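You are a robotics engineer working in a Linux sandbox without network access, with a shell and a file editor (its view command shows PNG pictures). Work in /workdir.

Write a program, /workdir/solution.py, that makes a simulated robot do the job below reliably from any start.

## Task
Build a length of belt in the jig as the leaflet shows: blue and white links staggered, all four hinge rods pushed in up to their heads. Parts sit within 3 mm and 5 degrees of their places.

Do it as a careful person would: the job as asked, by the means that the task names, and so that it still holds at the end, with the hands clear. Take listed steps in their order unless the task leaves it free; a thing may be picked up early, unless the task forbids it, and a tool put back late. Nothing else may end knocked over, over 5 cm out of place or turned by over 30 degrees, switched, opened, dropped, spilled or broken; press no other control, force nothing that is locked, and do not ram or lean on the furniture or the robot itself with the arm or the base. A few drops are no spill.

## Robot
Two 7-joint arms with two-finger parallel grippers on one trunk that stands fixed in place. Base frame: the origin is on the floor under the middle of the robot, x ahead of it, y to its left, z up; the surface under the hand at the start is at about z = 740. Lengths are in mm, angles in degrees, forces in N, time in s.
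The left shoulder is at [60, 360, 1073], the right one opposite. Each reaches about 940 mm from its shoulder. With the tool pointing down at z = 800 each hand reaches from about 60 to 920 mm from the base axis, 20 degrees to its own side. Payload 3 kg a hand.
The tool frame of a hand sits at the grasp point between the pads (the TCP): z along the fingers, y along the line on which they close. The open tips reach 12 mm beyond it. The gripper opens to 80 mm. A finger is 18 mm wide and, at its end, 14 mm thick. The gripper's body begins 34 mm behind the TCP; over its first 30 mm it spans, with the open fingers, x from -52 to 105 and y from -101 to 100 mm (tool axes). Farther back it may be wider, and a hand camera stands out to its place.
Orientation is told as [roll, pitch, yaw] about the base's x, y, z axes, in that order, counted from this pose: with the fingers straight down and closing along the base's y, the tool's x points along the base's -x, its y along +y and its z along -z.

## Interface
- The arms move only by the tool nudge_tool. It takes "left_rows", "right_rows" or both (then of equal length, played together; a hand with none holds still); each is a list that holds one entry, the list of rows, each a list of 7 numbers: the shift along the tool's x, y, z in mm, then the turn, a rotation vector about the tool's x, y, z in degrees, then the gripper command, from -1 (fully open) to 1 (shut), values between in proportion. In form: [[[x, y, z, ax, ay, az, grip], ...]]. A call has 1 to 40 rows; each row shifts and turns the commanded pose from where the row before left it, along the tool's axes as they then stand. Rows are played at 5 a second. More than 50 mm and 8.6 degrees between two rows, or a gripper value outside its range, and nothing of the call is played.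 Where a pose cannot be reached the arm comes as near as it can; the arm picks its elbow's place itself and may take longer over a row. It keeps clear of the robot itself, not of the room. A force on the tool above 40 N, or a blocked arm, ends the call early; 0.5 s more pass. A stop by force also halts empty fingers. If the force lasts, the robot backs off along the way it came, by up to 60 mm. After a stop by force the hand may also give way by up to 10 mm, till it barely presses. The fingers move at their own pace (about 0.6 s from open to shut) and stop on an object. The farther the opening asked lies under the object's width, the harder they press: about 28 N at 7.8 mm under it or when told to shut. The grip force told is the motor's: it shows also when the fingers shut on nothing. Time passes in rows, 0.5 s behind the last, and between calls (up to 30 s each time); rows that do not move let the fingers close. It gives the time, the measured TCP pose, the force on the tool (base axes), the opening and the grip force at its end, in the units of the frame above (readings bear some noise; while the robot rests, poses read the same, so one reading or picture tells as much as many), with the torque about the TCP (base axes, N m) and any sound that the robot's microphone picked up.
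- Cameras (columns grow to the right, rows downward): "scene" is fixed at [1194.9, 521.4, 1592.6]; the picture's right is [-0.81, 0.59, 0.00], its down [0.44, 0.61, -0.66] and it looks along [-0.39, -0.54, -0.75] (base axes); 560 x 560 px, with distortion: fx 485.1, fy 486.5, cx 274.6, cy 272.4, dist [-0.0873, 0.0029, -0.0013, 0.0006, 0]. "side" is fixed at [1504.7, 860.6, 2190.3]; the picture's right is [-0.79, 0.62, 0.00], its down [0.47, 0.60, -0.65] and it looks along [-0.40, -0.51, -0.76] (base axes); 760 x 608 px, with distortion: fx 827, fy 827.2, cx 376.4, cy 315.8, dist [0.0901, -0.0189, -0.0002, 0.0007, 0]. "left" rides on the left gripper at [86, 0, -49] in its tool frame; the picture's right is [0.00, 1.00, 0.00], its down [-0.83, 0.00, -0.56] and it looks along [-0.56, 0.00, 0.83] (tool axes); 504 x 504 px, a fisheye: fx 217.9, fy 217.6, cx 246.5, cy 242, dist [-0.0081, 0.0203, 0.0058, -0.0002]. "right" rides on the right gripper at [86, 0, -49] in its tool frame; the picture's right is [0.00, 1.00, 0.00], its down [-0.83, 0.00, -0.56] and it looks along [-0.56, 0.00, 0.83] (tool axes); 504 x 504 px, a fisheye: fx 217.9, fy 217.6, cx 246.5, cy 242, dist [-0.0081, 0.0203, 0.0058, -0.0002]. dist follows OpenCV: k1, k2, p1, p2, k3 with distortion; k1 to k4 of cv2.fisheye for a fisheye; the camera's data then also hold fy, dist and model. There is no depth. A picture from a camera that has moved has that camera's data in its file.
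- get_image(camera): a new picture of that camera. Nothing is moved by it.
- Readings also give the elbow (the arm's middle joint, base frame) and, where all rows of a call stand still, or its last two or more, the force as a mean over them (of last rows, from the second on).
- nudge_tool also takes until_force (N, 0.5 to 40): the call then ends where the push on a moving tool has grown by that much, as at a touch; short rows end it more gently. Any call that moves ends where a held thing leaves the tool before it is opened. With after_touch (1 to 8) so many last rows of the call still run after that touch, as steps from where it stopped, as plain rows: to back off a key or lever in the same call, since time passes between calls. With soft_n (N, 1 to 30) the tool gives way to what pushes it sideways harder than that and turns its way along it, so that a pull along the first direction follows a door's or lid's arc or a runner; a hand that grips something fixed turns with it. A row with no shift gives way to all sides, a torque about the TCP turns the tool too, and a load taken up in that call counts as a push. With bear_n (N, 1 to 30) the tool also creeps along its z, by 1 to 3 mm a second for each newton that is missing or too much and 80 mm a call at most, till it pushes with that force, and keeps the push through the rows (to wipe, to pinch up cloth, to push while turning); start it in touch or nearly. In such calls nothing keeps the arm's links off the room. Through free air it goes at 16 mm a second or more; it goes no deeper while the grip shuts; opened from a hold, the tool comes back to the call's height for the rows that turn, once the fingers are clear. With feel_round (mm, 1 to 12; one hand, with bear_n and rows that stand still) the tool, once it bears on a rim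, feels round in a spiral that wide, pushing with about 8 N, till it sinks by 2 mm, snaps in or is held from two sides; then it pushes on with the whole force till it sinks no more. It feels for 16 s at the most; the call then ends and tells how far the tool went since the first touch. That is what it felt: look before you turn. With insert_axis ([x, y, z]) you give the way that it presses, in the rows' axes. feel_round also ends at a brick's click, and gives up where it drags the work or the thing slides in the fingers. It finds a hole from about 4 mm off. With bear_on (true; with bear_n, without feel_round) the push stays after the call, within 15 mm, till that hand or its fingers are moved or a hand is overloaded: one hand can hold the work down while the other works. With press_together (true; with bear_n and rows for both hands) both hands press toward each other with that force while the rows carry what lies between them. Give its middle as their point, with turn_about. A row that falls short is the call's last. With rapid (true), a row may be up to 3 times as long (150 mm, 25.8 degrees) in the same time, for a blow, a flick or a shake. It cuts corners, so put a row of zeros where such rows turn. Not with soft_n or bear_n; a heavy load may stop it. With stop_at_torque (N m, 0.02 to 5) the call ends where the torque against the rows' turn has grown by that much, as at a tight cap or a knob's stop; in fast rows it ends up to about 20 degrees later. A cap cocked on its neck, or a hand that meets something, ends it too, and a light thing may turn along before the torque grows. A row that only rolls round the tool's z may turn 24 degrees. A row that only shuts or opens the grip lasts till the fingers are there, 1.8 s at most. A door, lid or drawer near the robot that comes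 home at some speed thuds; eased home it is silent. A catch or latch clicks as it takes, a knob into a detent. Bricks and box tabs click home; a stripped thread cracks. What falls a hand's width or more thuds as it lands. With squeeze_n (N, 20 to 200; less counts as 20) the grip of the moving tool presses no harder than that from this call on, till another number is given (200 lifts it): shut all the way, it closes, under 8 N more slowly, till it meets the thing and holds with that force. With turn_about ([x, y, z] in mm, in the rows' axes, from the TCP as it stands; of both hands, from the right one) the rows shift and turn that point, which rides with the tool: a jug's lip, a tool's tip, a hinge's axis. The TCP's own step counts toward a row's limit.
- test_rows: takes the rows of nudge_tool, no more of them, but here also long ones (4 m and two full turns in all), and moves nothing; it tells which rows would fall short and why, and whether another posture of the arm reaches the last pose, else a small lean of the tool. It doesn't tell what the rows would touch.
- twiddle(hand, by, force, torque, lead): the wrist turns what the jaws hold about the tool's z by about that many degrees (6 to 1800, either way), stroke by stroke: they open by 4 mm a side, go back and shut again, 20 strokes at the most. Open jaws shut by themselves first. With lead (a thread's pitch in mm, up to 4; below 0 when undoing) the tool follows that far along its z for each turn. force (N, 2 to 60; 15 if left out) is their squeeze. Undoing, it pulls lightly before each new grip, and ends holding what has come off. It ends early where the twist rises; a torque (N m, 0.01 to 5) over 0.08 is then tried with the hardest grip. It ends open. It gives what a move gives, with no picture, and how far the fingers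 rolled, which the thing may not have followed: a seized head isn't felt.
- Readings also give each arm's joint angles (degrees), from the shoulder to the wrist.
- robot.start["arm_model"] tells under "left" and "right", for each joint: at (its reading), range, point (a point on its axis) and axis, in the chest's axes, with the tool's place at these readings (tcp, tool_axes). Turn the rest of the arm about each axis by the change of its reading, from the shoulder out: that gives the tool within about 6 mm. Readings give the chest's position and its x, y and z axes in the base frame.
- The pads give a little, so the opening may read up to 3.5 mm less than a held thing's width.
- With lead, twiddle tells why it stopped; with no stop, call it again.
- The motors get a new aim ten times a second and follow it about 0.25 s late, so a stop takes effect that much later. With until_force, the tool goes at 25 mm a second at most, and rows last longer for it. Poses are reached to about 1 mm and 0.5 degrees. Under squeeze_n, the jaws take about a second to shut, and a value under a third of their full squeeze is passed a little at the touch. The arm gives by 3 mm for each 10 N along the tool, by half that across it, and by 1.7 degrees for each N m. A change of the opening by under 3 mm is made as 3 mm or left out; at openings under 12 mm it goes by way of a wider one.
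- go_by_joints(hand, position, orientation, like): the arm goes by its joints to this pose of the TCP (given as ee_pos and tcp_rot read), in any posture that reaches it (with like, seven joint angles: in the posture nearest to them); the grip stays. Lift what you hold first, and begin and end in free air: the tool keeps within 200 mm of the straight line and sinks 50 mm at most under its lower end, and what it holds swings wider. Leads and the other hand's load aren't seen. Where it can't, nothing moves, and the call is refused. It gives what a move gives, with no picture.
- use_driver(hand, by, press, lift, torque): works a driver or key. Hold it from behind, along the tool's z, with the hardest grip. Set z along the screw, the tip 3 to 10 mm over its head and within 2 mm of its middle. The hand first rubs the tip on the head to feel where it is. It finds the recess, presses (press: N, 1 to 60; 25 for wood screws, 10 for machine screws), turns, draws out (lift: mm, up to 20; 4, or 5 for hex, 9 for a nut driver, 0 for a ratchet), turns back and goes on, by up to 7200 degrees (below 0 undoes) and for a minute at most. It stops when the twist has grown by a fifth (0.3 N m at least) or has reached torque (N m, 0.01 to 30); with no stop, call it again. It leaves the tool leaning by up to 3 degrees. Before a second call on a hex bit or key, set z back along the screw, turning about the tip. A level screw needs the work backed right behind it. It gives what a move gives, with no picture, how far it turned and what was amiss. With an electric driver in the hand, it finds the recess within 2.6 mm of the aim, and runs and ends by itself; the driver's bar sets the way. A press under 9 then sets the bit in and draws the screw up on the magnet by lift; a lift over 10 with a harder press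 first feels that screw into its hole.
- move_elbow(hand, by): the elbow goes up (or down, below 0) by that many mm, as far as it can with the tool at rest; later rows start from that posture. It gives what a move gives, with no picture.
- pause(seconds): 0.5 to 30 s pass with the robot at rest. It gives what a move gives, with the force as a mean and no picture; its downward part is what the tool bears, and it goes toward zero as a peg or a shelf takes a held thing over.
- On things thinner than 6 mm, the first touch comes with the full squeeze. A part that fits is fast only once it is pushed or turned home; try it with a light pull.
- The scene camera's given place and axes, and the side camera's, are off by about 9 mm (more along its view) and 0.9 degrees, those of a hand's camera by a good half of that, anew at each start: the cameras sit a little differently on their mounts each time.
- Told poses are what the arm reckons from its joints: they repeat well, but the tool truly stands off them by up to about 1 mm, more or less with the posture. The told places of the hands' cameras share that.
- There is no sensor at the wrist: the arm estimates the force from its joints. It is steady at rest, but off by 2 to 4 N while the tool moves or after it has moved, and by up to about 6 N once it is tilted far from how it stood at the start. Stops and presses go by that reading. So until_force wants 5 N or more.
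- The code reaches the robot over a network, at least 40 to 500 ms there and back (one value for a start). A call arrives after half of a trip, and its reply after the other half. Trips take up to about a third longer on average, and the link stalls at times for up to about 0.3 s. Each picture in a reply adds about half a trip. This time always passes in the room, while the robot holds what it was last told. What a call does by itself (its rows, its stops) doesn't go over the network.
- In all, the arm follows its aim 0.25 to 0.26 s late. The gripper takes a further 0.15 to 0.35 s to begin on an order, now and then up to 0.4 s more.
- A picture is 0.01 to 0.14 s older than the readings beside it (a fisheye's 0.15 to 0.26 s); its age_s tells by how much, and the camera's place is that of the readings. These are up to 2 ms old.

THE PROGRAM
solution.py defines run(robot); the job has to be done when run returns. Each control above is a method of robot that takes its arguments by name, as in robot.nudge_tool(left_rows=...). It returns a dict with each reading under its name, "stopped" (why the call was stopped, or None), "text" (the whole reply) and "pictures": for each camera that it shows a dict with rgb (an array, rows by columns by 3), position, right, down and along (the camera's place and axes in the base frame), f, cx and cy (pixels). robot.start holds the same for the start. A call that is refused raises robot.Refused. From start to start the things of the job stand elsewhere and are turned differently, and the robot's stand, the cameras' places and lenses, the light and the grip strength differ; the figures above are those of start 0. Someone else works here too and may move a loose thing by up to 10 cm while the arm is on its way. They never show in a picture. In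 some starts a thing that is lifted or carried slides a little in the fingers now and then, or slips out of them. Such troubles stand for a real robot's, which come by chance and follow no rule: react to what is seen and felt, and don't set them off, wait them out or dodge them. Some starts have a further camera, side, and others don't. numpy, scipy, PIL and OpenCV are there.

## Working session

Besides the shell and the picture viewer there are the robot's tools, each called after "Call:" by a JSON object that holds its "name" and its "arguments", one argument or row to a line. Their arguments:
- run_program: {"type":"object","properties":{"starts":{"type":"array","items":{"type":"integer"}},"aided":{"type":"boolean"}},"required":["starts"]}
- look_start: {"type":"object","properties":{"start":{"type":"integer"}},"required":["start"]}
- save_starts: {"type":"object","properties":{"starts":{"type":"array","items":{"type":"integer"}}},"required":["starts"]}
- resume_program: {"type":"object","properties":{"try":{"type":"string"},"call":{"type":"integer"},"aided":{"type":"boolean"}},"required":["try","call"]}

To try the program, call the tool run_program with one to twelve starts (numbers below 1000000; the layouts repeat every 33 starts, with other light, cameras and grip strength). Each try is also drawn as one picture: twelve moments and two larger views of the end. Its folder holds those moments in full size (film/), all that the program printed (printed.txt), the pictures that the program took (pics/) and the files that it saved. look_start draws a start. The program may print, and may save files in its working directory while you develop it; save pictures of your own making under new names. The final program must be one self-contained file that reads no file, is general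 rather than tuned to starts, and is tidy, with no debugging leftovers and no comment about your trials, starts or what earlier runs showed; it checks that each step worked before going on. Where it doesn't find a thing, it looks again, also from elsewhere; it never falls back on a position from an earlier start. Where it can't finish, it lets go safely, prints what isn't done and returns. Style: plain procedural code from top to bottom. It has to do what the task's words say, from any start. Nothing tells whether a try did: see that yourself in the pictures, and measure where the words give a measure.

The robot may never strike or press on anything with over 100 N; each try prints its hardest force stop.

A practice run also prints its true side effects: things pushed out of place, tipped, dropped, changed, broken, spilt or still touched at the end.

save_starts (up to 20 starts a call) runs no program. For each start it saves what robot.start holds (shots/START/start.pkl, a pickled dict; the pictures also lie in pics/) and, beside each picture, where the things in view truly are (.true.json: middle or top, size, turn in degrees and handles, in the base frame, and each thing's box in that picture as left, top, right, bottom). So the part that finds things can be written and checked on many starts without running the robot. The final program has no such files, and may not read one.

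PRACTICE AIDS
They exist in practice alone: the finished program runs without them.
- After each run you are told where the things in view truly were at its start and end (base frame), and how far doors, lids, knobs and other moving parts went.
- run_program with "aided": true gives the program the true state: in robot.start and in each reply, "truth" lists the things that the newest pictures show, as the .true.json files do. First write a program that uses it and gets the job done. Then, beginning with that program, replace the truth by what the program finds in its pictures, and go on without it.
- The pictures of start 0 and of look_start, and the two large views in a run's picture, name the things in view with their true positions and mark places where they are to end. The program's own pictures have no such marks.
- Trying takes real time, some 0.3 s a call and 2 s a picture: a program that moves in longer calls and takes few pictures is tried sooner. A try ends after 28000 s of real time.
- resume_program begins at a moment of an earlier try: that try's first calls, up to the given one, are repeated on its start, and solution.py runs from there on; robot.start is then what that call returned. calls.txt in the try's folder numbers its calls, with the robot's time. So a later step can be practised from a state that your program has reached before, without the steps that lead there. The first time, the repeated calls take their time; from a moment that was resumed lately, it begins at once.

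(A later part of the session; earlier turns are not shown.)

```bash
cd /workdir/dev && python3 build.py final && wc -l p*.py ../solution.py && cat build.py && cat p1_vision.py
```

```text
1576 lines
   510 p1_vision.py
   351 p2_arm.py
   306 p3_robot.py
   446 p4_task.py
    53 p9_debug.py
  1576 ../solution.py
  3242 total
import sys
final=len(sys.argv)>1 and sys.argv[1]=='final'
s=''.join(open(f'/workdir/dev/{p}.py').read() for p in ['p1_vision','p2_arm','p3_robot','p4_task'])
if final: s=''.join(l for l in s.splitlines(True) if not l.rstrip().endswith('#DBG'))
else: s+=open('/workdir/dev/p9_debug.py').read()
if len(sys.argv)>1 and not final: s+=open(f'/workdir/dev/{sys.argv[1]}.py').read()
compile(s,'solution.py','exec'); open('/workdir/solution.py','w').write(s); print(len(s.splitlines()),'lines')
"""Builds a length of modular belt in its jig: eight links, row by row, then four hinge rods.

Everything is located by fitting edge models of the parts to the pictures of the hand cameras.
Poses are 4 x 4 matrices in the base frame (mm, degrees).  The jig's frame has its origin in the
middle of its floor, x towards the side where the rods go in and y from the first row to the last.
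"""
import itertools
from types import SimpleNamespace

import cv2
import numpy as np
from numpy.linalg import inv, norm
from scipy.optimize import least_squares
from scipy.spatial import ConvexHull
from scipy.spatial.transform import Rotation

HANDS = ("left", "right")
TABLE = 740.0                       # height of the bench top
JIG_HEIGHT = 30.0                   # the jig's floor above the bench
PITCH = 38.0                        # from one row of the belt to the next
CELLS = {"blue": 4, "white": 2}     # knuckles on each side of a link
ROD_TIP = 156.0                     # from the middle of a rod's head to its tip
ROD_HOME = 82.6                     # x of the middle of a head that lies against the belt
ROD_REST = 19.0                     # a rod's axis above the bench, on the rest
SHAFT_ORANGE = 23.0                 # half of the orange that a rod's pale shaft shows from behind

# The leaflet's steps: colour, x and y of each link, then y of each hinge.
LINK_PLACES = [("blue", -25, -57), ("white", 50, -57), ("white", -50, -19), ("blue", 25, -19),
               ("blue", -25, 19), ("white", 50, 19), ("white", -50, 57), ("blue", 25, 57)]
HINGES = [-38, 0, 38, 76]


# ---------------------------------------------------------------- poses

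def frame(shift=(0, 0, 0), turn=(0, 0, 0)):
    """The pose given by a shift and a rotation vector."""
    pose = np.eye(4)
    pose[:3, :3] = Rotation.from_rotvec(np.array(turn, float), degrees=True).as_matrix()
    pose[:3, 3] = shift
    return pose


def flat(x, y, z, yaw=0.0):
    return frame((x, y, z), (0, 0, yaw))


def place(pose, points):
    return np.asarray(points, float) @ pose[:3, :3].T + pose[:3, 3]


def turn_of(pose):
    return Rotation.from_matrix(pose[:3, :3]).as_rotvec(degrees=True)


def yaw_of(pose):
    """The heading of a pose's x axis, taken from its y axis."""
    return np.degrees(np.arctan2(-pose[0, 1], pose[1, 1]))


def tilt_of(pose):
    return np.degrees(np.arccos(np.clip(pose[2, 2], -1, 1)))


def wrap(angle, period=360.0):
    return (angle + period / 2) % period - period / 2


def unit(vectors):
    return vectors / (norm(vectors, axis=-1, keepdims=True) + 1e-9)


# ---------------------------------------------------------------- shapes of the things

def box(x0, x1, y0, y1, z0, z1):
    return np.array(list(itertools.product((x0, x1), (y0, y1), (z0, z1))), float)


def planes_of(solids):
    """The bounding planes of convex solids, repeated so that each solid has equally many."""
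    planes = []
    for corners in solids:
        faces = ConvexHull(corners).equations
        planes.append(faces[np.unique(np.round(faces, 3) + 0.0, axis=0, return_index=True)[1]])
    most = max(map(len, planes))
    return np.array([faces[np.arange(most) % len(faces)] for faces in planes])


def heights(planes, points):
    """How far each point lies outside each plane of each solid."""
    return np.tensordot(points, planes[..., :3], (-1, -1)) + planes[..., 3]


def make_shape(solids, lines=(), plain=(), step=2.5):
    """Samples the edges of convex solids and of lines drawn on them.

    A line is (from, to, the face's normal, shade); shade -1 means that it is darker on its left.
    The plain solids only hide what is behind them.
    """
    planes = planes_of(list(solids) + list(plain))
    edges = []
    for corners in solids:
        hull = ConvexHull(corners)
        for face, others in enumerate(hull.neighbors):
            for k, other in enumerate(others):
                n1, n2 = hull.equations[[face, other], :3]
                if other > face and n1 @ n2 < 0.9999:
                    edges.append((*corners[np.delete(hull.simplices[face], k)], n1, n2, 0))
    edges += [(np.array(a, float), np.array(b, float), n, n, shade) for a, b, n, shade in lines]
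    samples = []
    for a, b, n1, n2, shade in edges:
        count = max(1, round(norm(b - a) / step))
        samples += [[*(a + t * (b - a)), *unit(b - a), *n1, *n2, shade] for t in (np.arange(count) + 0.5) / count]
    samples = np.array(samples)
    points, n1, n2 = samples[:, :3], samples[:, 6:9], samples[:, 9:12]
    bend = (n1 * n2).sum(1, keepdims=True)
    drawn = bend[:, 0] > 0.9999
    seam = np.zeros(len(points), bool)
    for a, b in ((n1, n2), (n2, n1)):
        seam |= (heights(planes, points + 0.3 * (a - unit(b - bend * a))).max(2) < -0.01).any(1)
    keep = drawn | ~seam
    return {"solids": [*solids, *plain], "planes": planes, "points": points[keep], "along": samples[keep, 3:6],
            "n1": n1[keep], "n2": n2[keep], "shade": samples[keep, 12], "sharp": (drawn | (bend[:, 0] < 0.9))[keep]}


def link_shape(cells):
    """A link: x along its rib, the origin in the middle of its underside."""
    half = 12.5 * cells - 0.45
    solids = [box(-half, half, -11.33, 11.33, 0, 14), box(2.9 - half, half - 2.9, -2.75, 2.75, 14, 27.4)]
    arc = np.radians(np.linspace(-90, 90, 10))
    knuckle = [(11.33, 0), (11.33, 14), *zip(19 + 6.9 * np.cos(arc), 7 + 7 * np.sin(arc))]
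    squares = []
    for side in (-1, 1):
        for end in half - 25 * np.arange(cells):
            solids.append(np.array([(side * x, side * y, z) for x in (end - 11.6, end) for y, z in knuckle]))
        for x in 12.5 * (np.arange(2 * cells) - cells + 0.5):
            corners = [(x + 2.5 * i, 7.4 * side + 2.4 * j, 14) for i, j in ((-1, -1), (1, -1), (1, 1), (-1, 1))]
            squares += [(corners[k - 1], corners[k], (0, 0, 1), -1) for k in range(4)]
    return make_shape(solids, squares)


def jig_shape():
    def rail(x0, x1, y0, y1):
        return np.vstack([box(x0, x1, y0, y1, 0, 5.6), box(x0 + 2, x1 - 2, y0 + 2, y1 - 2, 6, 9)])

    x, y, up = 75.6, 83.6, (0, 0, 1)
    rails = [rail(-x - 12, -x, -y, y), rail(-x, x, -y - 12, -y), rail(-x, x - 12, y, y + 12)]
    posts = [rail(x, x + 10, row - 6, row + 6) for row in PITCH * (np.arange(4) - 1.5)]
    return make_shape(rails + posts, plain=[box(-x - 10, x + 10, -y - 10, y + 10, -JIG_HEIGHT, -1)], step=3)


def rod_shape():
    """A rod: the origin in the middle of its head, the tip towards -x."""
    def turned(*rings):
        angles = np.arange(28) * np.pi / 14 + 0.01
        return np.array([(x, radius * np.cos(a), radius * np.sin(a)) for x, radius in rings for a in angles])

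    return make_shape([turned((-7.7, 6.05), (7.7, 6.05)), turned((-7, 3.03), (-150, 3.03), (-155.6, 0.9))], step=4)


def leaflet_shape():
    """The leaflet's stand: the origin in the middle of its front foot, the face rising towards +y."""
    normal = (0, -0.891, 0.454)
    corners = [(-210, 0, 1), (210, 0, 1), (210, 135, 265), (-210, 135, 265)]
    outline = [(corners[k - 1], corners[k], normal, 0) for k in range(4)]
    stand = np.array(corners + [(-210, 193, 0), (210, 193, 0)], float)
    return make_shape([], outline, [stand - (0, -1, 1)], step=6)


SHAPES = {"blue": link_shape(4), "white": link_shape(2), "jig": jig_shape(), "rod": rod_shape(),
          "leaflet": leaflet_shape()}
# The points on which a part may come to rest.
FEET = {kind: [(side * x, side * y, 0) for side in (-1, 1) for end in 12.5 * cells - 6.25 - 25 * np.arange(cells)
               for x, y in ((end, 19), (end, 7), (end - 12.5, 7))] for kind, cells in CELLS.items()}
FEET["rod"] = [(4, 0, -6), (-4, 0, -6)] + [(x, 0, -3) for x in range(-150, -10, 4)]


def gripper_planes(opening):
    """What the gripper hides from its own camera, in the tool's frame."""
    gap = opening / 2
    solids = [box(-30, 14, -102, 102, -100, -31.5)]
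    for side in (-1, 1):
        solids.append(box(-10.5, 10.5, side * (gap - 1.5), side * (gap + 15.5), -10.5, 13))
        solids.append(np.vstack([box(-11, 11, side * (gap + 6), side * (gap + 16), -9, -7),
                                 box(-13, 13, side * (gap + 10), side * (gap + 30), -36, -22)]))
    return planes_of(solids)


# ---------------------------------------------------------------- pictures

def pixels(view, points):
    """Where points, given in the camera's frame, show in a fisheye picture."""
    radius = np.hypot(points[..., 0], points[..., 1]) + 1e-9
    angle = np.arctan2(radius, points[..., 2])
    scale = angle * np.polyval([*view["dist"][3::-1], 1], angle * angle) / radius
    return np.stack([view["f"] * scale * points[..., 0] + view["cx"],
                     view["fy"] * scale * points[..., 1] + view["cy"]], -1)


def in_picture(view, spots):
    rows, columns = view["image"].shape[:2]
    return ((np.hypot(spots[..., 0] - view["cx"], spots[..., 1] - view["cy"]) < 0.48 * columns)
            & (spots.min(-1) > 4) & (spots.max(-1) < rows - 5))


def sample(image, spots, how=cv2.INTER_LINEAR):
    spots = spots.astype(np.float32)
    return cv2.remap(image, spots[..., 0], spots[..., 1], how)


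def layer(view, kind):
    """The picture in which a thing's edges are sought: for a rod, one that shows only what is orange."""
    if kind != "rod":
        return view["image"]
    if "orange" not in view:
        red, green, _ = view["image"].transpose(2, 0, 1)
        balance = np.median((red / (green + 1))[green > 50])
        view["orange"] = np.dstack([np.maximum(red - balance * green, 0)] * 3).astype(np.float32)
    return view["orange"]


def hidden(planes, points, eye, grow=0.0):
    """Which of the points the solids hide from the eye."""
    start = heights(planes, points) - grow
    slope = heights(planes, eye) - grow - start
    cross = -start / np.where(abs(slope) < 1e-9, 1e-9, slope)
    enter = np.maximum(np.where(slope < 0, cross, 0).max(-1), 0)
    leave = np.minimum(np.where(slope >= 0, cross, 1).min(-1), 1)
    return (leave > enter).any(-1)


def in_sight(view, points, others=()):
    """Which points are in the picture, and hidden neither by the gripper nor by the other things."""
    seen = in_picture(view, pixels(view, place(inv(view["eye"]), points)))
    screens = [(view["gripper"], view["tool"])] + [(SHAPES[kind]["planes"], pose) for kind, pose in others]
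    for planes, pose in screens:
        back = inv(pose)
        seen[seen] = ~hidden(planes, place(back, points[seen]), place(back, view["eye"][:3, 3]), 0.3)
    return seen


def visible_edges(view, kind, pose, others=()):
    shape = SHAPES[kind]
    eye = place(inv(pose), view["eye"][:3, 3])
    sight = unit(eye - shape["points"])
    a, b = (sight * shape["n1"]).sum(1), (sight * shape["n2"]).sum(1)
    index = np.flatnonzero(np.where(shape["sharp"], np.maximum(a, b) > 0.05, a * b < 0))
    index = index[~hidden(shape["planes"], shape["points"][index], eye, -0.15)]
    return index[in_sight(view, place(pose, shape["points"][index]), others)]


def edges_in_picture(view, kind, pose, index):
    """Edge samples: their places in the camera's frame, pixels, normals and foreshortening."""
    relative = inv(view["eye"]) @ pose
    points = place(relative, SHAPES[kind]["points"][index])
    spots = pixels(view, points)
    tangents = pixels(view, points + 0.1 * SHAPES[kind]["along"][index] @ relative[:3, :3].T) - spots
    stretch = norm(tangents, axis=1) * norm(points, axis=1) / (0.1 * view["f"])
    return points, spots, unit(tangents)[:, ::-1] * (1, -1), stretch


def match_edges(view, kind, pose, index, reach):
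    """Looks up to reach pixels across each edge sample for the edge in the picture.

    Gives the offsets, their weights, and their gradients for a small move of the thing in its own frame.
    """
    points, spots, normals, stretch = edges_in_picture(view, kind, pose, index)
    steps = np.arange(-reach - 1, reach + 1.01, 0.5)
    across = spots[:, None] + steps[:, None] * normals[:, None]
    tangents = (normals[:, ::-1] * (1, -1))[:, None]
    profile = sum(sample(layer(view, kind), across + k * tangents, cv2.INTER_CUBIC) for k in (-1, 0, 1)) / 3
    change = profile[:, 2:] - profile[:, :-2]
    strength = norm(change, axis=2) * (SHAPES[kind]["shade"][index, None] * change.sum(2) >= 0)
    inner, steps = strength[:, 1:-1], steps[2:-2]
    peaks = (inner >= strength[:, :-2]) & (inner > strength[:, 2:])
    merit = peaks * np.minimum(inner, 40 + 0.2 * inner) * np.exp(-0.5 * (steps / (0.6 * reach)) ** 2)
    best, each = merit.argmax(1), np.arange(len(index))
    a, b, c = (strength[each, best + k] for k in range(3))
    offsets = steps[best] + 0.5 * np.clip(0.5 * (a - c) / np.minimum(a - 2 * b + c, -1e-6), -1, 1)
    weights = np.clip((b - 4) / 14, 0, 1) * (merit.max(1) > 0) * np.minimum(2 * stretch, 1)
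    pull = np.stack([((pixels(view, points + 0.01 * axis) - spots) * normals).sum(1) / 0.01 for axis in np.eye(3)], 1)
    own = pull @ (inv(view["eye"]) @ pose)[:3, :3]
    return offsets, weights, np.hstack([own, np.radians(np.cross(SHAPES[kind]["points"][index], own))])


LEVEL = (5, 5, 0.01, 0.01, 0.01, 5)     # how freely a thing that stands level may move in a fit
LOOSE = (5, 5, 5, 5, 5, 5)
ROLLING = (5, 5, 0.3, 0.01, 0.1, 5)
TUMBLING = (5, 5, 5, 0.01, 5, 5)


def fit(views, kind, pose, freedom=LEVEL, others=(), reaches=(4, 4, 3, 3, 2, 2, 2)):
    """Moves a thing's model onto its edges in the pictures; gives the pose and the share of edges that match."""
    moved, stiffness = np.zeros(6), 0.3 / np.array(freedom, float) ** 2
    for turn, reach in enumerate(reaches):
        if turn % 3 == 0:
            shown = [(view, visible_edges(view, kind, pose, others)) for view in views]
        if sum(len(index) for _, index in shown) < 25:
            return pose, 0.0
        matches = [match_edges(view, kind, pose, index, reach) for view, index in shown if len(index)]
        offsets, weights, slope = map(np.concatenate, zip(*matches))
        for repeat in range(2):
            weighted = slope.T * (weights / (1 + (offsets / (0.25 * reach)) ** 2)) ** 2
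            step = np.linalg.solve(weighted @ slope + np.diag(stiffness), weighted @ offsets - stiffness * moved)
            offsets, moved, pose = offsets - slope @ step, moved + step, pose @ frame(step[:3], step[3:])
    return pose, float(np.mean((abs(offsets) < 0.6) * np.minimum(2 * weights, 1)))


def edge_field(view, kind, blur):
    """For each pixel, the direction of the edges about it, as a vector at twice their angle."""
    if (kind, blur) not in view["fields"]:
        smooth = cv2.GaussianBlur(layer(view, kind), (0, 0), 0.7)
        gx, gy = (cv2.Sobel(smooth, cv2.CV_32F, k, 1 - k, scale=1 / 8) for k in (1, 0))
        xx, xy, yy = (gx * gx).sum(2), (gx * gy).sum(2), (gy * gy).sum(2)
        field = np.dstack([xx - yy, 2 * xy]) / (xx + yy + 60)[..., None]
        view["fields"][kind, blur] = cv2.GaussianBlur(field, (0, 0), blur)
    return view["fields"][kind, blur]


def search(views, kind, poses, radius, step, blur=1.0, others=(), ground=None):
    """Tries the poses, each shifted over a grid, level or along the ground; gives each one's best, best first."""
    ticks = step * np.arange(-round(radius / step), round(radius / step) + 1)
    shifts = np.array([(x, y, 0.0) for x in ticks for y in ticks])
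    found = []
    for pose in poses:
        if ground is not None:
            feet = place(pose, FEET[kind]) + (shifts * (1, 1, 0))[:, None]
            shifts[:, 2] = (sample(ground, on_map(feet), cv2.INTER_NEAREST) - feet[..., 2]).max(1)
        total, count = np.zeros(len(shifts)), 10
        for view in views:
            index = visible_edges(view, kind, pose, others)
            index = index[::1 + len(index) // 250]
            if len(index):
                points, _, normals, _ = edges_in_picture(view, kind, pose, index)
                doubled = np.stack([normals[:, 0] ** 2 - normals[:, 1] ** 2, 2 * normals.prod(1)], 1)
                spots = pixels(view, (points + (shifts @ view["eye"][:3, :3])[:, None]).astype(np.float32))
                total += (sample(edge_field(view, kind, blur), spots) * doubled).sum((1, 2))
                count += len(index)
        found.append((total.max() / count, frame(shifts[total.argmax()]) @ pose))
    return sorted(found, key=lambda entry: -entry[0])


# ---------------------------------------------------------------- the bench from above

MAP_STEP = 2.0
MAP = np.stack(np.meshgrid(np.arange(200, 1060, MAP_STEP), np.arange(-720, 720, MAP_STEP), indexing="ij"), -1)


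def on_map(points):
    """The map's column and row at these points."""
    return ((points[..., :2] - MAP[0, 0]) / MAP_STEP)[..., ::-1]


def relief(solids):
    """A map of the heights of the bench and of these solids, each given by its corners."""
    ground = np.full(MAP.shape[:2], TABLE, np.float32)
    for corners in sorted(solids, key=lambda corners: corners[:, 2].max()):
        cv2.fillConvexPoly(ground, cv2.convexHull(on_map(corners).round().astype(np.int32)), corners[:, 2].max())
    return ground


def from_above(view, height, others=()):
    """The picture laid out on a level plane, its colours balanced on the bench; and where it shows that plane."""
    points = np.dstack([MAP, np.full(MAP.shape[:2], height)])
    seen = in_sight(view, points[::4, ::4], others) & (norm(points[::4, ::4] - view["eye"][:3, 3], axis=2) < 700)
    seen = cv2.resize(seen.astype(np.uint8), MAP.shape[1::-1], interpolation=cv2.INTER_NEAREST) > 0
    colours = sample(view["image"], pixels(view, place(inv(view["eye"]), points))) + 4
    grey = colours[seen & (colours.min(2) > 0.65 * colours.max(2))]
    if len(grey):
        colours = colours / np.median(grey, axis=0)
    return colours.astype(np.float32), seen


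def patches(mask, least, most):
    """The map's points of each connected patch whose area lies between least and most."""
    count, labels, stats, _ = cv2.connectedComponentsWithStats(mask.astype(np.uint8))
    return [MAP[labels == k] for k in range(1, count) if least <= stats[k, cv2.CC_STAT_AREA] * MAP_STEP ** 2 <= most]


def find_jig(views):
    """The green plate with rails on three sides and posts on the fourth."""
    found = []
    for view in views:
        colours, seen = from_above(view, TABLE + JIG_HEIGHT)
        green = seen & (colours[..., 1] > 1.15 * colours[..., 0]) & (colours[..., 1] > 1.05 * colours[..., 2])
        green = cv2.morphologyEx(green.astype(np.uint8), cv2.MORPH_OPEN, np.ones((9, 9), np.uint8))
        for points in patches(green, 12000, 45000):
            (x, y), sides, angle = cv2.minAreaRect(points.astype(np.float32))
            if max(sides) < 260:
                poses = [flat(x, y, TABLE + JIG_HEIGHT, angle + quarter + a)
                         for quarter in (0, 90, 180, 270) for a in (-4, -2, 0, 2, 4)]
                for _, pose in search([view], "jig", poses, 24, 2)[:6]:
                    found.append(fit([view], "jig", pose, (5, 5, 3, 0.3, 0.3, 5)))
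    return max(found, key=lambda entry: entry[1], default=(None, 0.0))


def find_leaflet(views, jig):
    """The leaflet stands behind the jig and faces it."""
    poses = [flat(*place(jig, (0, 250, 0))[:2], TABLE, yaw_of(jig) + a) for a in range(-30, 31, 2)]
    _, pose = search(views, "leaflet", poses, 168, 6, 2.5)[0]
    score, pose = search(views, "leaflet", [pose @ flat(0, 0, 0, a) for a in np.arange(-3, 3.1, 0.5)], 12, 2)[0]
    return pose, score


def tinted(colours, seen, kind):
    """Where the map has the colour of this kind of part."""
    red, green, blue = colours.transpose(2, 0, 1)
    if kind == "blue":
        return seen & (blue > 1.4 * red) & (blue > 1.25 * green)
    if kind == "rod":
        return seen & (red > 1.5 * blue) & (red > 1.2 * green)
    grey = np.where(seen, colours.min(2), 1)
    ground = cv2.medianBlur(np.clip(80 * grey, 0, 255).astype(np.uint8), 51) / 80
    busy = cv2.morphologyEx(grey, cv2.MORPH_GRADIENT, np.ones((7, 7), np.uint8))
    bluish = cv2.dilate(tinted(colours, seen, "blue").astype(np.uint8), np.ones((7, 7), np.uint8)) > 0
    return seen & (grey > 1.06 * ground) & (busy > 0.25 * ground) & ~bluish


def best_fit(views, kind, poses, radius, others, freedom=LEVEL, tries=3):
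    """Searches about the poses, then fits the most promising ones; gives the best pose and its quality."""
    distance = min(norm(view["eye"][:3, 3] - poses[0][:3, 3]) for view in views)
    step = max(distance / 150, radius / 14)
    found = search(views, kind, poses, radius, step, 1.0 if step * 150 < 1.3 * distance else 2.0, others)
    return max((fit(views, kind, pose, freedom, others) for _, pose in found[:tries]), key=lambda entry: entry[1])


def find_links(view, kind, height, others):
    """The links that stand upright at this height, each with the quality of its fit."""
    density = cv2.GaussianBlur(tinted(*from_above(view, height + 13, others), kind).astype(np.float32), (0, 0),
                               4 + 1.5 * CELLS[kind])
    peaks = (density > 0.12) & (density == cv2.dilate(density, np.ones((21, 21), np.uint8)))
    peaks &= norm(MAP - view["eye"][:2, 3], axis=2) < 420
    found = [best_fit([view], kind, [flat(*spot, height, yaw) for yaw in range(0, 180, 9)], 20, others)
             for spot in MAP[peaks][np.argsort(-density[peaks])[:10]]]
    return [(pose, quality) for pose, quality in found
            if quality > 0.5 and in_sight(view, place(pose, SHAPES[kind]["points"][::9]), others).mean() > 0.75]


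def lying_rod(head, direction, height):
    """A rod that lies level on the rest, or else with its head and its tip on the bench."""
    pose = flat(*head, TABLE + height, np.degrees(np.arctan2(direction[1], direction[0])))
    return pose if height == ROD_REST else pose @ frame(turn=(0, -1.1, 0))


def orange_at(view, pose, strips):
    """How orange the picture is at each point of these strips, which are given in the frame of this pose."""
    return sample(layer(view, "rod"), pixels(view, place(inv(view["eye"]) @ pose, strips)))[..., 0]


def orange_across(view, point, direction):
    """How much orange the picture shows across a rod: twice as much at its head as at its tip."""
    strips = [[(x, y, 0) for y in range(-14, 15)] for x in range(-4, 5)]
    return orange_at(view, lying_rod(point, direction, ROD_REST), strips).sum()


def shaft_seen(view, rod, poses):
    """For each of these poses in a rod's frame, how surely a shaft shows there, from -1 to 1."""
    orange = orange_at(view, rod, [place(pose, [(0, y, 3) for y in range(-4, 5)]) for pose in poses])
    return np.minimum(orange.max(1) / SHAFT_ORANGE, 2) - 1


def tipped_as_seen(view, rod):
    """The pose of a rod that is seen from behind its head, tipped so that it ends where its shaft is seen to end."""
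    tips = np.array([frame(turn=(0, angle, 0)) for angle in np.arange(-15, 10, 0.1)])
    tip = tips[np.cumsum(shaft_seen(view, rod, tips @ flat(-150, 0, 0))).argmax()]
    return rod @ tip if tilt_of(tip) > 1.05 and in_sight(view, place(rod @ tip, [(-150, 0, 8)])).all() else rod


def find_rods(view, others):
    """The rods on the rest or on the bench, each with the quality of its fit."""
    found, eye = [], view["eye"][:3, 3]
    for points in patches(tinted(*from_above(view, TABLE + ROD_REST, others), "rod"), 500, 3500):
        middle = points.mean(0)
        direction = np.linalg.svd(points - middle, full_matrices=False)[2][0]
        if 125 < np.ptp(points @ direction) < 190:
            ends = [(middle + (((points - middle) @ way).max() - 13) * way, way) for way in (direction, -direction)]
            end, direction = max(ends, key=lambda entry: orange_across(view, *entry))
            fits = []
            for height, likelihood in ((ROD_REST, 1), (6, 0.85)):
                head = eye[:2] + (end - eye[:2]) * (eye[2] - TABLE - height) / (eye[2] - TABLE - ROD_REST)
                pose, quality = best_fit([view], "rod", [lying_rod(head, direction, height)], 12, others, ROLLING)
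                fits.append((pose, likelihood * quality))
            found.append(max(fits, key=lambda entry: entry[1]))
    return [(pose, quality) for pose, quality in found
            if quality > 0.45 and in_sight(view, place(pose, [(12, 0, 0), (-ROD_TIP - 4, 0, 0)]), others).all()]


def find_fallen(views, kind, middle, ground, others):
    """A part that has come to rest on other things near this point, level or aslant; and the quality of its fit."""
    if kind == "rod":
        yaws, origin, freedom = range(0, 360, 4), flat(ROD_TIP / 2, 0, 0), TUMBLING
        leans = [[(0, pitch, 0) for pitch in pitches] for pitches in ((0, 6, -6), (12, -12, 18, -18))]
    else:
        yaws, origin, freedom = range(0, 180, 9), frame(), LOOSE
        leans = [[(x, y, 0) for x in range(-36, 37, 12) for y in range(-36, 37, 12) if low <= np.hypot(x, y) < high]
                 for low, high in ((0, 1), (1, 20), (20, 40))]
    tiles = [middle[:2] + (x, y) for x in (-54, 0, 54) for y in (-54, 0, 54)]
    best = (None, 0.0)
    for turns in leans:
        poses = [flat(*tile, TABLE + JIG_HEIGHT, yaw) @ frame(turn=turn) @ origin
                 for tile in tiles for yaw in yaws for turn in turns]
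        for _, pose in search(views, kind, poses, 27, 3, 2.0, (), ground)[:12]:
            nearby = [pose @ inv(origin) @ flat(0, 0, up, yaw * yaws.step) @ origin
                      for up in (0, -3) for yaw in (0, -0.3, 0.3)]
            pose, _ = best_fit(views, kind, nearby, 4, (), freedom, 1)
            feet = place(pose, FEET[kind])
            if (sample(ground, on_map(feet[None]))[0] > feet[:, 2] + 5).mean() < 0.25:
                best = max(best, fit(views, kind, pose, freedom, others), key=lambda entry: entry[1])
        if best[1] > 0.6:
            break
    return best
```

```bash
cd /workdir/dev && cat p2_arm.py
```

```text
# ---------------------------------------------------------------- reach and clearance

SIDE = {"left": 1, "right": -1}
ARMS = {}                           # each arm's joints, as the robot tells them at the start
MISSED = []                         # poses of the tool at which a grip has failed
SWINGS = (0, 25, -25, 50)           # readings of the third joint to choose from; it turns the elbow outwards
DOWN = np.diag([-1.0, 1, -1, 1])
HALF_TURN = flat(0, 0, 0, 180)
MARGIN = 5.0                        # kept between the hand and what it passes; the arm keeps twice as much
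HAND_POINTS = np.vstack([[(x, y, z) for x, z in ((-17, -36), (17, -36), (-31, -88), (31, -88))
                          for y in np.linspace(-102, 102, 11)],
                         [(x, y, z) for x, z in ((73, -63), (91, -46), (109, -65)) for y in (-14, 14)],
                         box(-20, 20, -100, 100, -140, -60), box(-52, -28, -20, 20, -83, -43)])
# Balls that fill the arm: a joint, how far from it along its axis and along the next joint's, and the radius.
ARM_BALLS = np.array([(2, -200, 0, 60), (2, -140, 0, 60), (2, -80, 0, 60), (3, -55, 0, 58), (3, 0, 0, 58),
                      (3, 55, 0, 58), (4, -350, 0, 56), (4, -290, 0, 56), (4, -230, 0, 56), (4, -180, 45, 50),
                      (4, -130, 80, 36), (4, -70, 88, 36), (4, 0, 72, 55), (4, 0, 0, 55)])
BOUNDS = {"blue": box(-50, 50, -26, 26, 0, 28), "white": box(-25, 25, -26, 26, 0, 28),
          "rod": box(-ROD_TIP, 8, -6, 6, -6, 6), "rest": box(-150, -8, -20, 20, -ROD_REST, 1),
          "jig": box(-87, 87, -96, 96, -JIG_HEIGHT, 9),
          "leaflet": np.array([(x, y, z) for x in (-213, 213) for y, z in ((-3, 0), (135, 269), (197, 0))], float)}
UNDERSIDES = {kind: np.array([(x, y, BOUNDS[kind][0, 2]) for x in np.linspace(*BOUNDS[kind][[0, -1], 0], 7)
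                              for y in BOUNDS[kind][[0, -1], 1]]) for kind in ("blue", "white", "rod")}
BOX_NORMALS = np.array([(1, 0, 0), (-1, 0, 0), (0, 1, 0), (0, -1, 0), (0, 0, 1)], float)
LEAFLET_NORMALS = np.vstack([BOX_NORMALS[:2], unit(np.array(
    [(x, y, z) for x in (-1, 0, 1) for y, z in ((-0.89, 0.45), (-0.5, 0.87), (0, 1), (0.6, 0.8), (0.97, 0.22), (-1, 0), (1, 0))]))])


def tool_at(x, y, z, yaw, pitch=0.0, roll=0.0):
    """A pose of the tool; a pitch above zero raises the camera, and the roll is about the level x axis."""
    return flat(x, y, z, yaw) @ frame(turn=(roll, 0, 0)) @ frame(turn=(0, pitch, 0)) @ DOWN


def raised(pose, height):
    return frame((0, 0, height)) @ pose


def shoulder_of(hand):
    return np.array([60.0, 360.0 * SIDE[hand], 1073.0])


def read_arm(reading, hand):
    told, chest = reading["arm_model"][hand], frame(reading["chest position"])
    tool = frame(told["tcp"])
    for pose, axes in ((chest, reading["chest axes"]), (tool, told["tool_axes"])):
        pose[:3, :3] = Rotation.from_matrix(np.transpose(axes)).as_matrix()
    return SimpleNamespace(at=np.array(told["at"]), limits=np.transpose(told["range"]), tool=chest @ tool,
                           points=place(chest, told["point"]), axes=unit(np.array(told["axis"]) @ chest[:3, :3].T))


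def chain(hand, angles):
    """For each set of joint angles: the tool's pose, a point on each joint's axis, and those axes."""
    arm = ARMS[hand]
    turns = Rotation.from_rotvec(((angles - arm.at)[..., None] * arm.axes).reshape(-1, 3), degrees=True)
    moves = np.tile(np.eye(4), (len(angles), 7, 1, 1))
    moves[..., :3, :3] = turns.as_matrix().reshape(-1, 7, 3, 3)
    moves[..., :3, 3] = arm.points - np.einsum("nkij,kj->nki", moves[..., :3, :3], arm.points)
    for k in range(1, 7):
        moves[:, k] = moves[:, k - 1] @ moves[:, k]
    points, axes = (np.einsum("nkij,kj->nki", moves[..., :3, :3], vectors) for vectors in (arm.points, arm.axes))
    return moves[:, 6] @ arm.tool, points + moves[..., :3, 3], axes


def heading_of(hand, points):
    """In which direction the points lie from the shoulder."""
    ahead = points - shoulder_of(hand)
    return np.degrees(np.arctan2(ahead[..., 1], ahead[..., 0]))


def joints_for(hand, tools, swing):
    """The joint angles that take the tool to each pose, and by how much they miss it."""
    heading = heading_of(hand, tools[:, :3, 3] - 150 * tools[:, :3, 2])
    angles, misses = np.tile((0.0, 45, 0, 90, 0, 50, 0), (len(tools), 1)), np.zeros(len(tools))
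    angles[:, 0], angles[:, 2] = -SIDE[hand] * heading - 0.6 * swing, swing
    angles[:, 6] = SIDE[hand] * (np.degrees(np.arctan2(-tools[:, 0, 1], tools[:, 1, 1])) - heading)
    free, going = [0, 1, 3, 4, 5, 6], np.arange(len(tools))
    for repeat in range(12):
        now, points, axes = chain(hand, angles[going])
        turns = Rotation.from_matrix(tools[going, :3, :3] @ now[:, :3, :3].transpose(0, 2, 1)).as_rotvec()
        errors = np.hstack([tools[going, :3, 3] - now[:, :3, 3], 300 * turns])
        slopes = np.dstack([np.cross(axes, now[:, None, :3, 3] - points), 300 * axes])[:, free]
        steps = np.linalg.solve(slopes @ slopes.transpose(0, 2, 1) + 60 * np.eye(6), slopes @ errors[..., None])[..., 0]
        angles[going[:, None], free] += np.degrees(steps) / np.maximum(abs(steps).max(1, keepdims=True) / 0.5, 1)
        angles[:, 6] = wrap(angles[:, 6] + 45) - 45
        angles, misses[going] = np.clip(angles, *ARMS[hand].limits), norm(errors, axis=1)
        going = going[misses[going] > 0.5]
        if not len(going):
            break
    return angles, misses


def strain(hand, angles, misses):
    """How awkward each posture is: 0 is easy, infinite is out of reach."""
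    slack = np.minimum(angles - ARMS[hand].limits[0], ARMS[hand].limits[1] - angles).min(1)
    cost = (np.maximum(62 - angles[:, 3], 0) ** 2 / 15 + np.maximum(24 - slack, 0) + 0.4 * abs(angles[:, 2])
            + np.maximum(22 - angles[:, 5], 0) ** 2 / 9 + np.maximum(abs(angles[:, 4]) - 70, 0))
    return np.where((misses > 1) | (slack < 4) | (angles[:, 3] < 30), np.inf, cost)


def solids_of(things):
    """The things' outer bounds, as planes in the base frame that face upwards or sideways."""
    solids = []
    for kind, pose in things:
        corners = place(pose, BOUNDS[kind])
        normals = (LEAFLET_NORMALS if kind == "leaflet" else BOX_NORMALS) @ flat(0, 0, 0, yaw_of(pose))[:3, :3].T
        solids.append(np.c_[normals, -(normals @ corners.T).max(1)])
    return solids


def widened(solids, by):
    """The solids with a wider berth round the leaflet, which is the second of them."""
    return [planes - (0, 0, 0, by * (k == 1)) for k, planes in enumerate(solids)]


def room_at(solids, points):
    """How far each point lies outside the nearest solid."""
    return np.min([heights(planes, np.array(points)).max(-1) for planes in solids], 0)


def lift_needed(hand, angles, solids, carried=(), spare=MARGIN):
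    """How far each posture must rise for the arm, the hand and the carried points to clear the bench and the solids."""
    tools, joints, axes = chain(hand, angles)
    own = np.vstack([box(0, 0, 0, 0, -250, -150)[:2], HAND_POINTS, *carried])
    joint, along, across, radius = ARM_BALLS.T
    axes[:, ::2] *= -SIDE[hand]     # the left arm's rolling joints count the other way round
    points = np.hstack([joints[:, joint] + along[:, None] * axes[:, joint] + across[:, None] * axes[:, joint + 1],
                        own @ tools[:, :3, :3].transpose(0, 2, 1) + tools[:, None, :3, 3]])
    room = MARGIN + np.concatenate([radius + spare, (50, 50), np.zeros(len(own) - 2)])
    lifts = TABLE + room - points[..., 2]
    for planes in solids:
        over = ((room[:, None] - heights(planes, points)) / np.maximum(planes[:, 2], 1e-6)).min(-1)
        lifts = np.maximum(lifts, np.minimum(over, 400))
    return lifts.max(1)


def effort(hand, tools, solids, swings=SWINGS):
    """The strain of working at each pose and of standing above it; infinite where there is no room."""
    tools = np.array(tools)
    best = np.full(len(tools), np.inf)
    near = norm(tools[:, :3, 3] - 207 * tools[:, :3, 2] - shoulder_of(hand), axis=1) < 808
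    for swing in swings:
        todo = np.flatnonzero(near & (best > 0.4 * abs(swing)))
        if len(todo):
            angles, misses = joints_for(hand, tools[todo], swing)
            cost = np.maximum(strain(hand, angles, misses), strain(hand, *joints_for(hand, raised(tools[todo], 45), swing)))
            better = cost < best[todo]
            todo, angles, cost = todo[better], angles[better], cost[better]
        if len(todo):
            lifts = lift_needed(hand, angles, solids)
            cost += np.clip(lift_needed(hand, angles, widened(solids[:2], 10), spare=25), 0, 30)
            best[todo] = np.minimum(best[todo], cost + np.where(lifts > 2.5, np.inf, 2 * np.maximum(lifts + 3, 0)))
    for tool in MISSED:
        best += 40 * np.exp(-((((tools - tool) * (4, 4, 4, 0.1)) ** 2).sum((1, 2))))
    return best


def station(hand, tool, angles):
    """A tool's pose as its place, its yaw wound the way the wrist is, its lean, and the elbow's swing."""
    wound = heading_of(hand, tool[:3, 3]) + SIDE[hand] * angles[6]
    yaw = wound + wrap(yaw_of(tool) - wound)
    return np.array([*tool[:3, 3], yaw, *turn_of(flat(0, 0, 0, -yaw) @ tool @ DOWN), angles[2]])


def poses_between(stations):
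    """Poses in small steps from station to station, and the swing at each."""
    line = [stations[:1]]
    for a, b in zip(stations, stations[1:]):
        count = max(norm(b[:3] - a[:3]) / 24, (abs(b[3] - a[3]) + norm(b[4:] - a[4:])) / 8, 1)
        line.append(np.linspace(a, b, 1 + int(np.ceil(count)))[1:])
    line = np.vstack(line)
    yaws, leans = (Rotation.from_rotvec(turns, degrees=True) for turns in (line[:, 3:4] * (0, 0, 1), line[:, 4:7]))
    poses = np.tile(np.eye(4), (len(line), 1, 1))
    poses[:, :3, :3], poses[:, :3, 3] = (yaws * leans).as_matrix(), line[:, :3]
    return poses @ DOWN, line[:, 7]


def route(hand, a, b, solids, carried):
    """The poses and joint angles of a way that rises just enough over what is low and goes round what is tall."""
    spots = [(x, SIDE[hand] * y, min(a[2], b[2])) for x in range(400, 801, 80) for y in range(-100, 501, 100)]
    ways = [[a, b]] + [[a, np.r_[spot, a[3:]], np.r_[spot, b[3:]], b] for spot in [a[:3], b[:3]] + spots]
    ways += [[a, np.r_[spot, (a[3:] + b[3:]) / 2], b] for spot in spots]
    best = (np.inf, None, None)
    for stations in sorted(ways, key=lambda way: norm(np.diff(way, axis=0)[:, :3], axis=1).sum()):
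        poses, swings = poses_between(np.array(stations))
        if 4 * len(poses) >= best[0]:
            continue
        steps = np.maximum(abs(np.arange(len(poses)) - np.arange(len(poses))[:, None]) - 1, 0)
        for repeat in range(5):
            angles, misses = joints_for(hand, poses, swings)
            lifts = lift_needed(hand, angles, solids, carried)
            if lifts.max() < 1 or repeat == 4:
                break
            poses[:, 2, 3] += np.maximum((lifts - 14 * steps).max(1), 0)
        extra = max(poses[:, 2, 3].max() - max(a[2], b[2], TABLE + 110), 0)
        faults = (misses > 3).sum() + 5 * (lifts > 3).sum() + 5 * (abs(np.diff(angles, axis=0)).max(1) > 30).sum()
        best = min(best, (4 * len(poses) + 2 * extra + 100 * faults, poses, angles), key=lambda entry: entry[0])
        if not extra and not faults:
            break
    return best[1:]


# ---------------------------------------------------------------- ways to hold things
# A grip is the tool's pose in the frame of the thing that it holds.

ROLLS = (0, 6, -6, 12, -12, 18, -18, 24, -24, 30, -30)      # the hand may roll about a rod to clear the leaflet
LET_GO = 60         # how far a rod still sticks out when it is let go; held farther in, it would lever the links up
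THREADING = range(LET_GO, 181, 20)                          # how far it sticks out on the way there


def rib_grip(pitch, offset=0.0, skew=0.0, roll=0.0):
    """The fingertips astride a link's rib, just above its body."""
    angle = np.radians(pitch)
    return tool_at(offset, 0, 16.3 + 12 * np.cos(angle) + 9 * abs(np.sin(angle)) + 0.3 * abs(roll), skew, pitch, roll)


def head_grip(lean, roll, height):
    """The fingers on a rod's head, leaning towards its tip; the camera looks along the rod from behind."""
    return frame(turn=(roll, 0, 0)) @ tool_at(1, 0, height, 180, -lean)


def head_push(lean, roll, yaw):
    """The edge of the shut fingertips against the back of a rod's head."""
    side = 1 if yaw == 0 else -1
    return frame(turn=(roll, 0, 0)) @ tool_at(8, 0, -2.5, yaw, side * lean) @ frame((-9 * side, 0, -12))


def cheapest(plans):
    return min(plans, key=lambda plan: plan.cost, default=SimpleNamespace(cost=np.inf))


def plan_transfers(links, goal, solids):
    """For each link, the easiest way to take it to the goal in one grip."""
    starts, ends = np.array([[link, link @ HALF_TURN] for link in links]), np.array([goal, goal @ HALF_TURN])
    plans = [[] for _ in links]
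    for hand, pitch in itertools.product(HANDS, (0, -9, 9, -17, 17, -24, 24)):
        grip = rib_grip(pitch)
        laying = effort(hand, ends @ grip, solids) + abs(pitch)
        if laying.min() < np.inf:
            taking = effort(hand, starts.reshape(-1, 4, 4) @ grip, solids).reshape(-1, 2)
            for k, costs in enumerate(taking):
                plans[k].append(SimpleNamespace(
                    cost=costs.min() + laying.min() + norm(links[k][:3, 3] - shoulder_of(hand)) / 50, hand=hand,
                    start=starts[k, costs.argmin()], grip=grip, hold=grip, end=ends[laying.argmin()], opening=24))
    return [cheapest(options) for options in plans]


def outline_of(kind):
    return np.array([(x, y, 5) for x in 12.5 * np.arange(-CELLS[kind], CELLS[kind] + 1, 2) for y in (-25, 0, 25)])


def fingers_of(opening):
    """Points on the outside of the two fingers, in the tool's frame."""
    return np.array([(x, side * (opening / 2 + y), z) for x in (-9, 9) for side in (-1, 1)
                     for y, z in ((0, 12), (14, 12), (14, -8), (21, -15), (28, -23))])


def awkward_grips(kind, link, solids):
    """Grips for a link that lies far off or hemmed in, the easiest first.

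    The fingers may come askew to the rib: they turn the link as they shut.
    """
    far = 12.5 * CELLS[kind] - 13
    skews = (0, 20, -20, 38, -38, 55, -55) + ((70, -70) if kind == "white" else ())
    pitches = (0, -15, -25, -32, 15, 22, 27, 30, 33, 37, 42, 46)
    choices = list(itertools.product(pitches, (0, far, -far), skews, (0, 10, -10)))
    choices += itertools.product((0, 8, -8, 15, -15), (0, far, -far), skews[:3], (5, -5, 15, -15, 20, -20))
    openings = [min(15 + 18 * abs(np.tan(np.radians(skew))) + abs(skew) / 6, 59) for _, _, skew, _ in choices]
    grips, plans = np.array([rib_grip(*choice) for choice in choices]), []
    fingers = np.array([place(grip, fingers_of(opening)) for grip, opening in zip(grips, openings)])
    for hand, start in itertools.product(HANDS, (link, link @ HALF_TURN)):
        room = room_at(solids, place(start, fingers)).min(1)
        costs = effort(hand, start @ grips, solids) + abs(np.array(choices)) @ (1, 0.4, 0.6, 5)
        costs += np.where(room < 0, np.inf, 8 * np.maximum(4 - room, 0))
        for k in np.argsort(costs)[:30]:
            pitch, offset, skew, _ = choices[k]
            turned = place(start @ flat(offset, 0, 0, skew) @ flat(-offset, 0, 0), outline_of(kind))
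            squeeze = max(1 - room_at(solids, turned).min(), 0) if skew else 0
            plans.append(SimpleNamespace(cost=costs[k] + 10 * squeeze, hand=hand, start=start, grip=grips[k],
                                         hold=rib_grip(pitch, offset), opening=openings[k] + np.clip(room[k] - 3, 0, 7)))
    return sorted((plan for plan in plans if plan.cost < np.inf), key=lambda plan: plan.cost)


def free_spots(kind, link, goal, jig, solids):
    """Poses on the bench where a link may be set down, each with the cost of going on from there to the goal."""
    spots = place(jig, [(x, y, -JIG_HEIGHT) for x in range(-420, 421, 28) for y in range(-196, 197, 28)])
    spots = spots[np.min([norm(spots - shoulder_of(hand), axis=1) for hand in HANDS], 0) < 850]
    ends = np.array([flat(*spot, yaw) for spot in spots for yaw in range(0, 180, 45)])
    room = room_at(solids, outline_of(kind) @ ends[:, :3, :3].transpose(0, 2, 1) + ends[:, None, :3, 3]).min(1)
    costs = norm(ends[:, :3, 3] - link[:3, 3], axis=1) / 12 + np.maximum(30 - room, 0)
    free = np.flatnonzero(room > 14)
    free = free[np.argsort(costs[free])[:750:3]]
    costs = costs[free] + [min(plan.cost, 200) for plan in plan_transfers(ends[free], goal, solids)]
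    return np.concatenate([ends[free], ends[free] @ HALF_TURN]), np.tile(costs, 2)


def best_spot(hand, tool, hold, spots, solids):
    """Of the free spots, the best for a hand that stands at this pose with this hold, and its cost."""
    ends, costs = spots
    turns = np.array([joints_for(hand, tools, 0)[0][:, 6] for tools in (ends @ hold, np.array([tool] * len(ends)))])
    costs = costs + effort(hand, ends @ hold, solids) + abs(turns[0] - turns[1]) / 8
    return ends[costs.argmin()], costs.min()


def plan_fetch(kind, link, goal, jig, solids):
    """A way to set a link down on a free spot from which it can be taken to the goal."""
    plans = awkward_grips(kind, link, solids)[:12]
    spots = plans and free_spots(kind, link, goal, jig, solids)
    for plan in plans:
        plan.end, onward = best_spot(plan.hand, plan.start @ plan.grip, plan.hold, spots, solids)
        plan.cost += onward
    return cheapest(plans)


def on_rest(rod):
    return abs(rod[2, 3] - TABLE - ROD_REST) < 3


def effort_along(hand, hinge, gaps, grips, solids):
    """For each grip, the effort of taking a rod's head along the hinge line with one swing of the elbow."""
    tools = np.concatenate([hinge @ flat(gap, 0, 0) @ grips for gap in gaps])
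    return np.min([effort(hand, tools, solids, [swing]).reshape(len(gaps), -1).max(0) for swing in SWINGS], 0)


def plan_rod(rods, hinge, solids):
    """The easiest way to take one of the rods by its head and to bring it in along the hinge line."""
    plans, rolls = [], np.array(ROLLS)
    for hand, lean in itertools.product(HANDS, (14, 8, 20, 2, -6)):
        grips = np.array([head_grip(lean, roll, 4) for roll in rolls])
        threading = effort_along(hand, hinge, THREADING, grips, solids) + abs(rolls) + abs(lean - 14)
        threading += 15 * (not 8 <= lean <= 14)     # the gripper or the head would hide the rod's tip
        for rod in rods if threading.min() < np.inf else []:
            height, tilting = (4, 1) if on_rest(rod.pose) else (8.5, 5)
            grips = np.array([head_grip(lean, roll, height) for roll in rolls[:5]])
            taking = effort(hand, rod.pose @ grips, solids) + tilting * abs(rolls[:5])
            plans.append(SimpleNamespace(
                cost=taking.min() + threading.min() + 5 * rod.misses + norm(rod.pose[:3, 3] - shoulder_of(hand)) / 50,
                hand=hand, part=rod, start=rod.pose, grip=grips[taking.argmin()], hold=grips[taking.argmin()],
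                end=hinge @ frame(turn=(rolls[threading.argmin()] - rolls[taking.argmin()], 0, 0)), opening=21))
    return cheapest(plans)


def plan_stroke(hinge, first, last, contact, choices, solids, used):
    """The easiest way to move a rod along its hinge, with the hand that was used last if that will do."""
    grips, plans = np.array([contact(*choice) for choice in choices]), []
    for hand in HANDS:
        costs = effort_along(hand, hinge, np.linspace(first, last, 7), grips, solids)
        costs += abs(np.array(choices)) @ (0.5, 1, -0.1) + 30 * (hand != used)
        plans.append(SimpleNamespace(cost=costs.min(), hand=hand, grip=grips[costs.argmin()]))
    return cheapest(plans)
```

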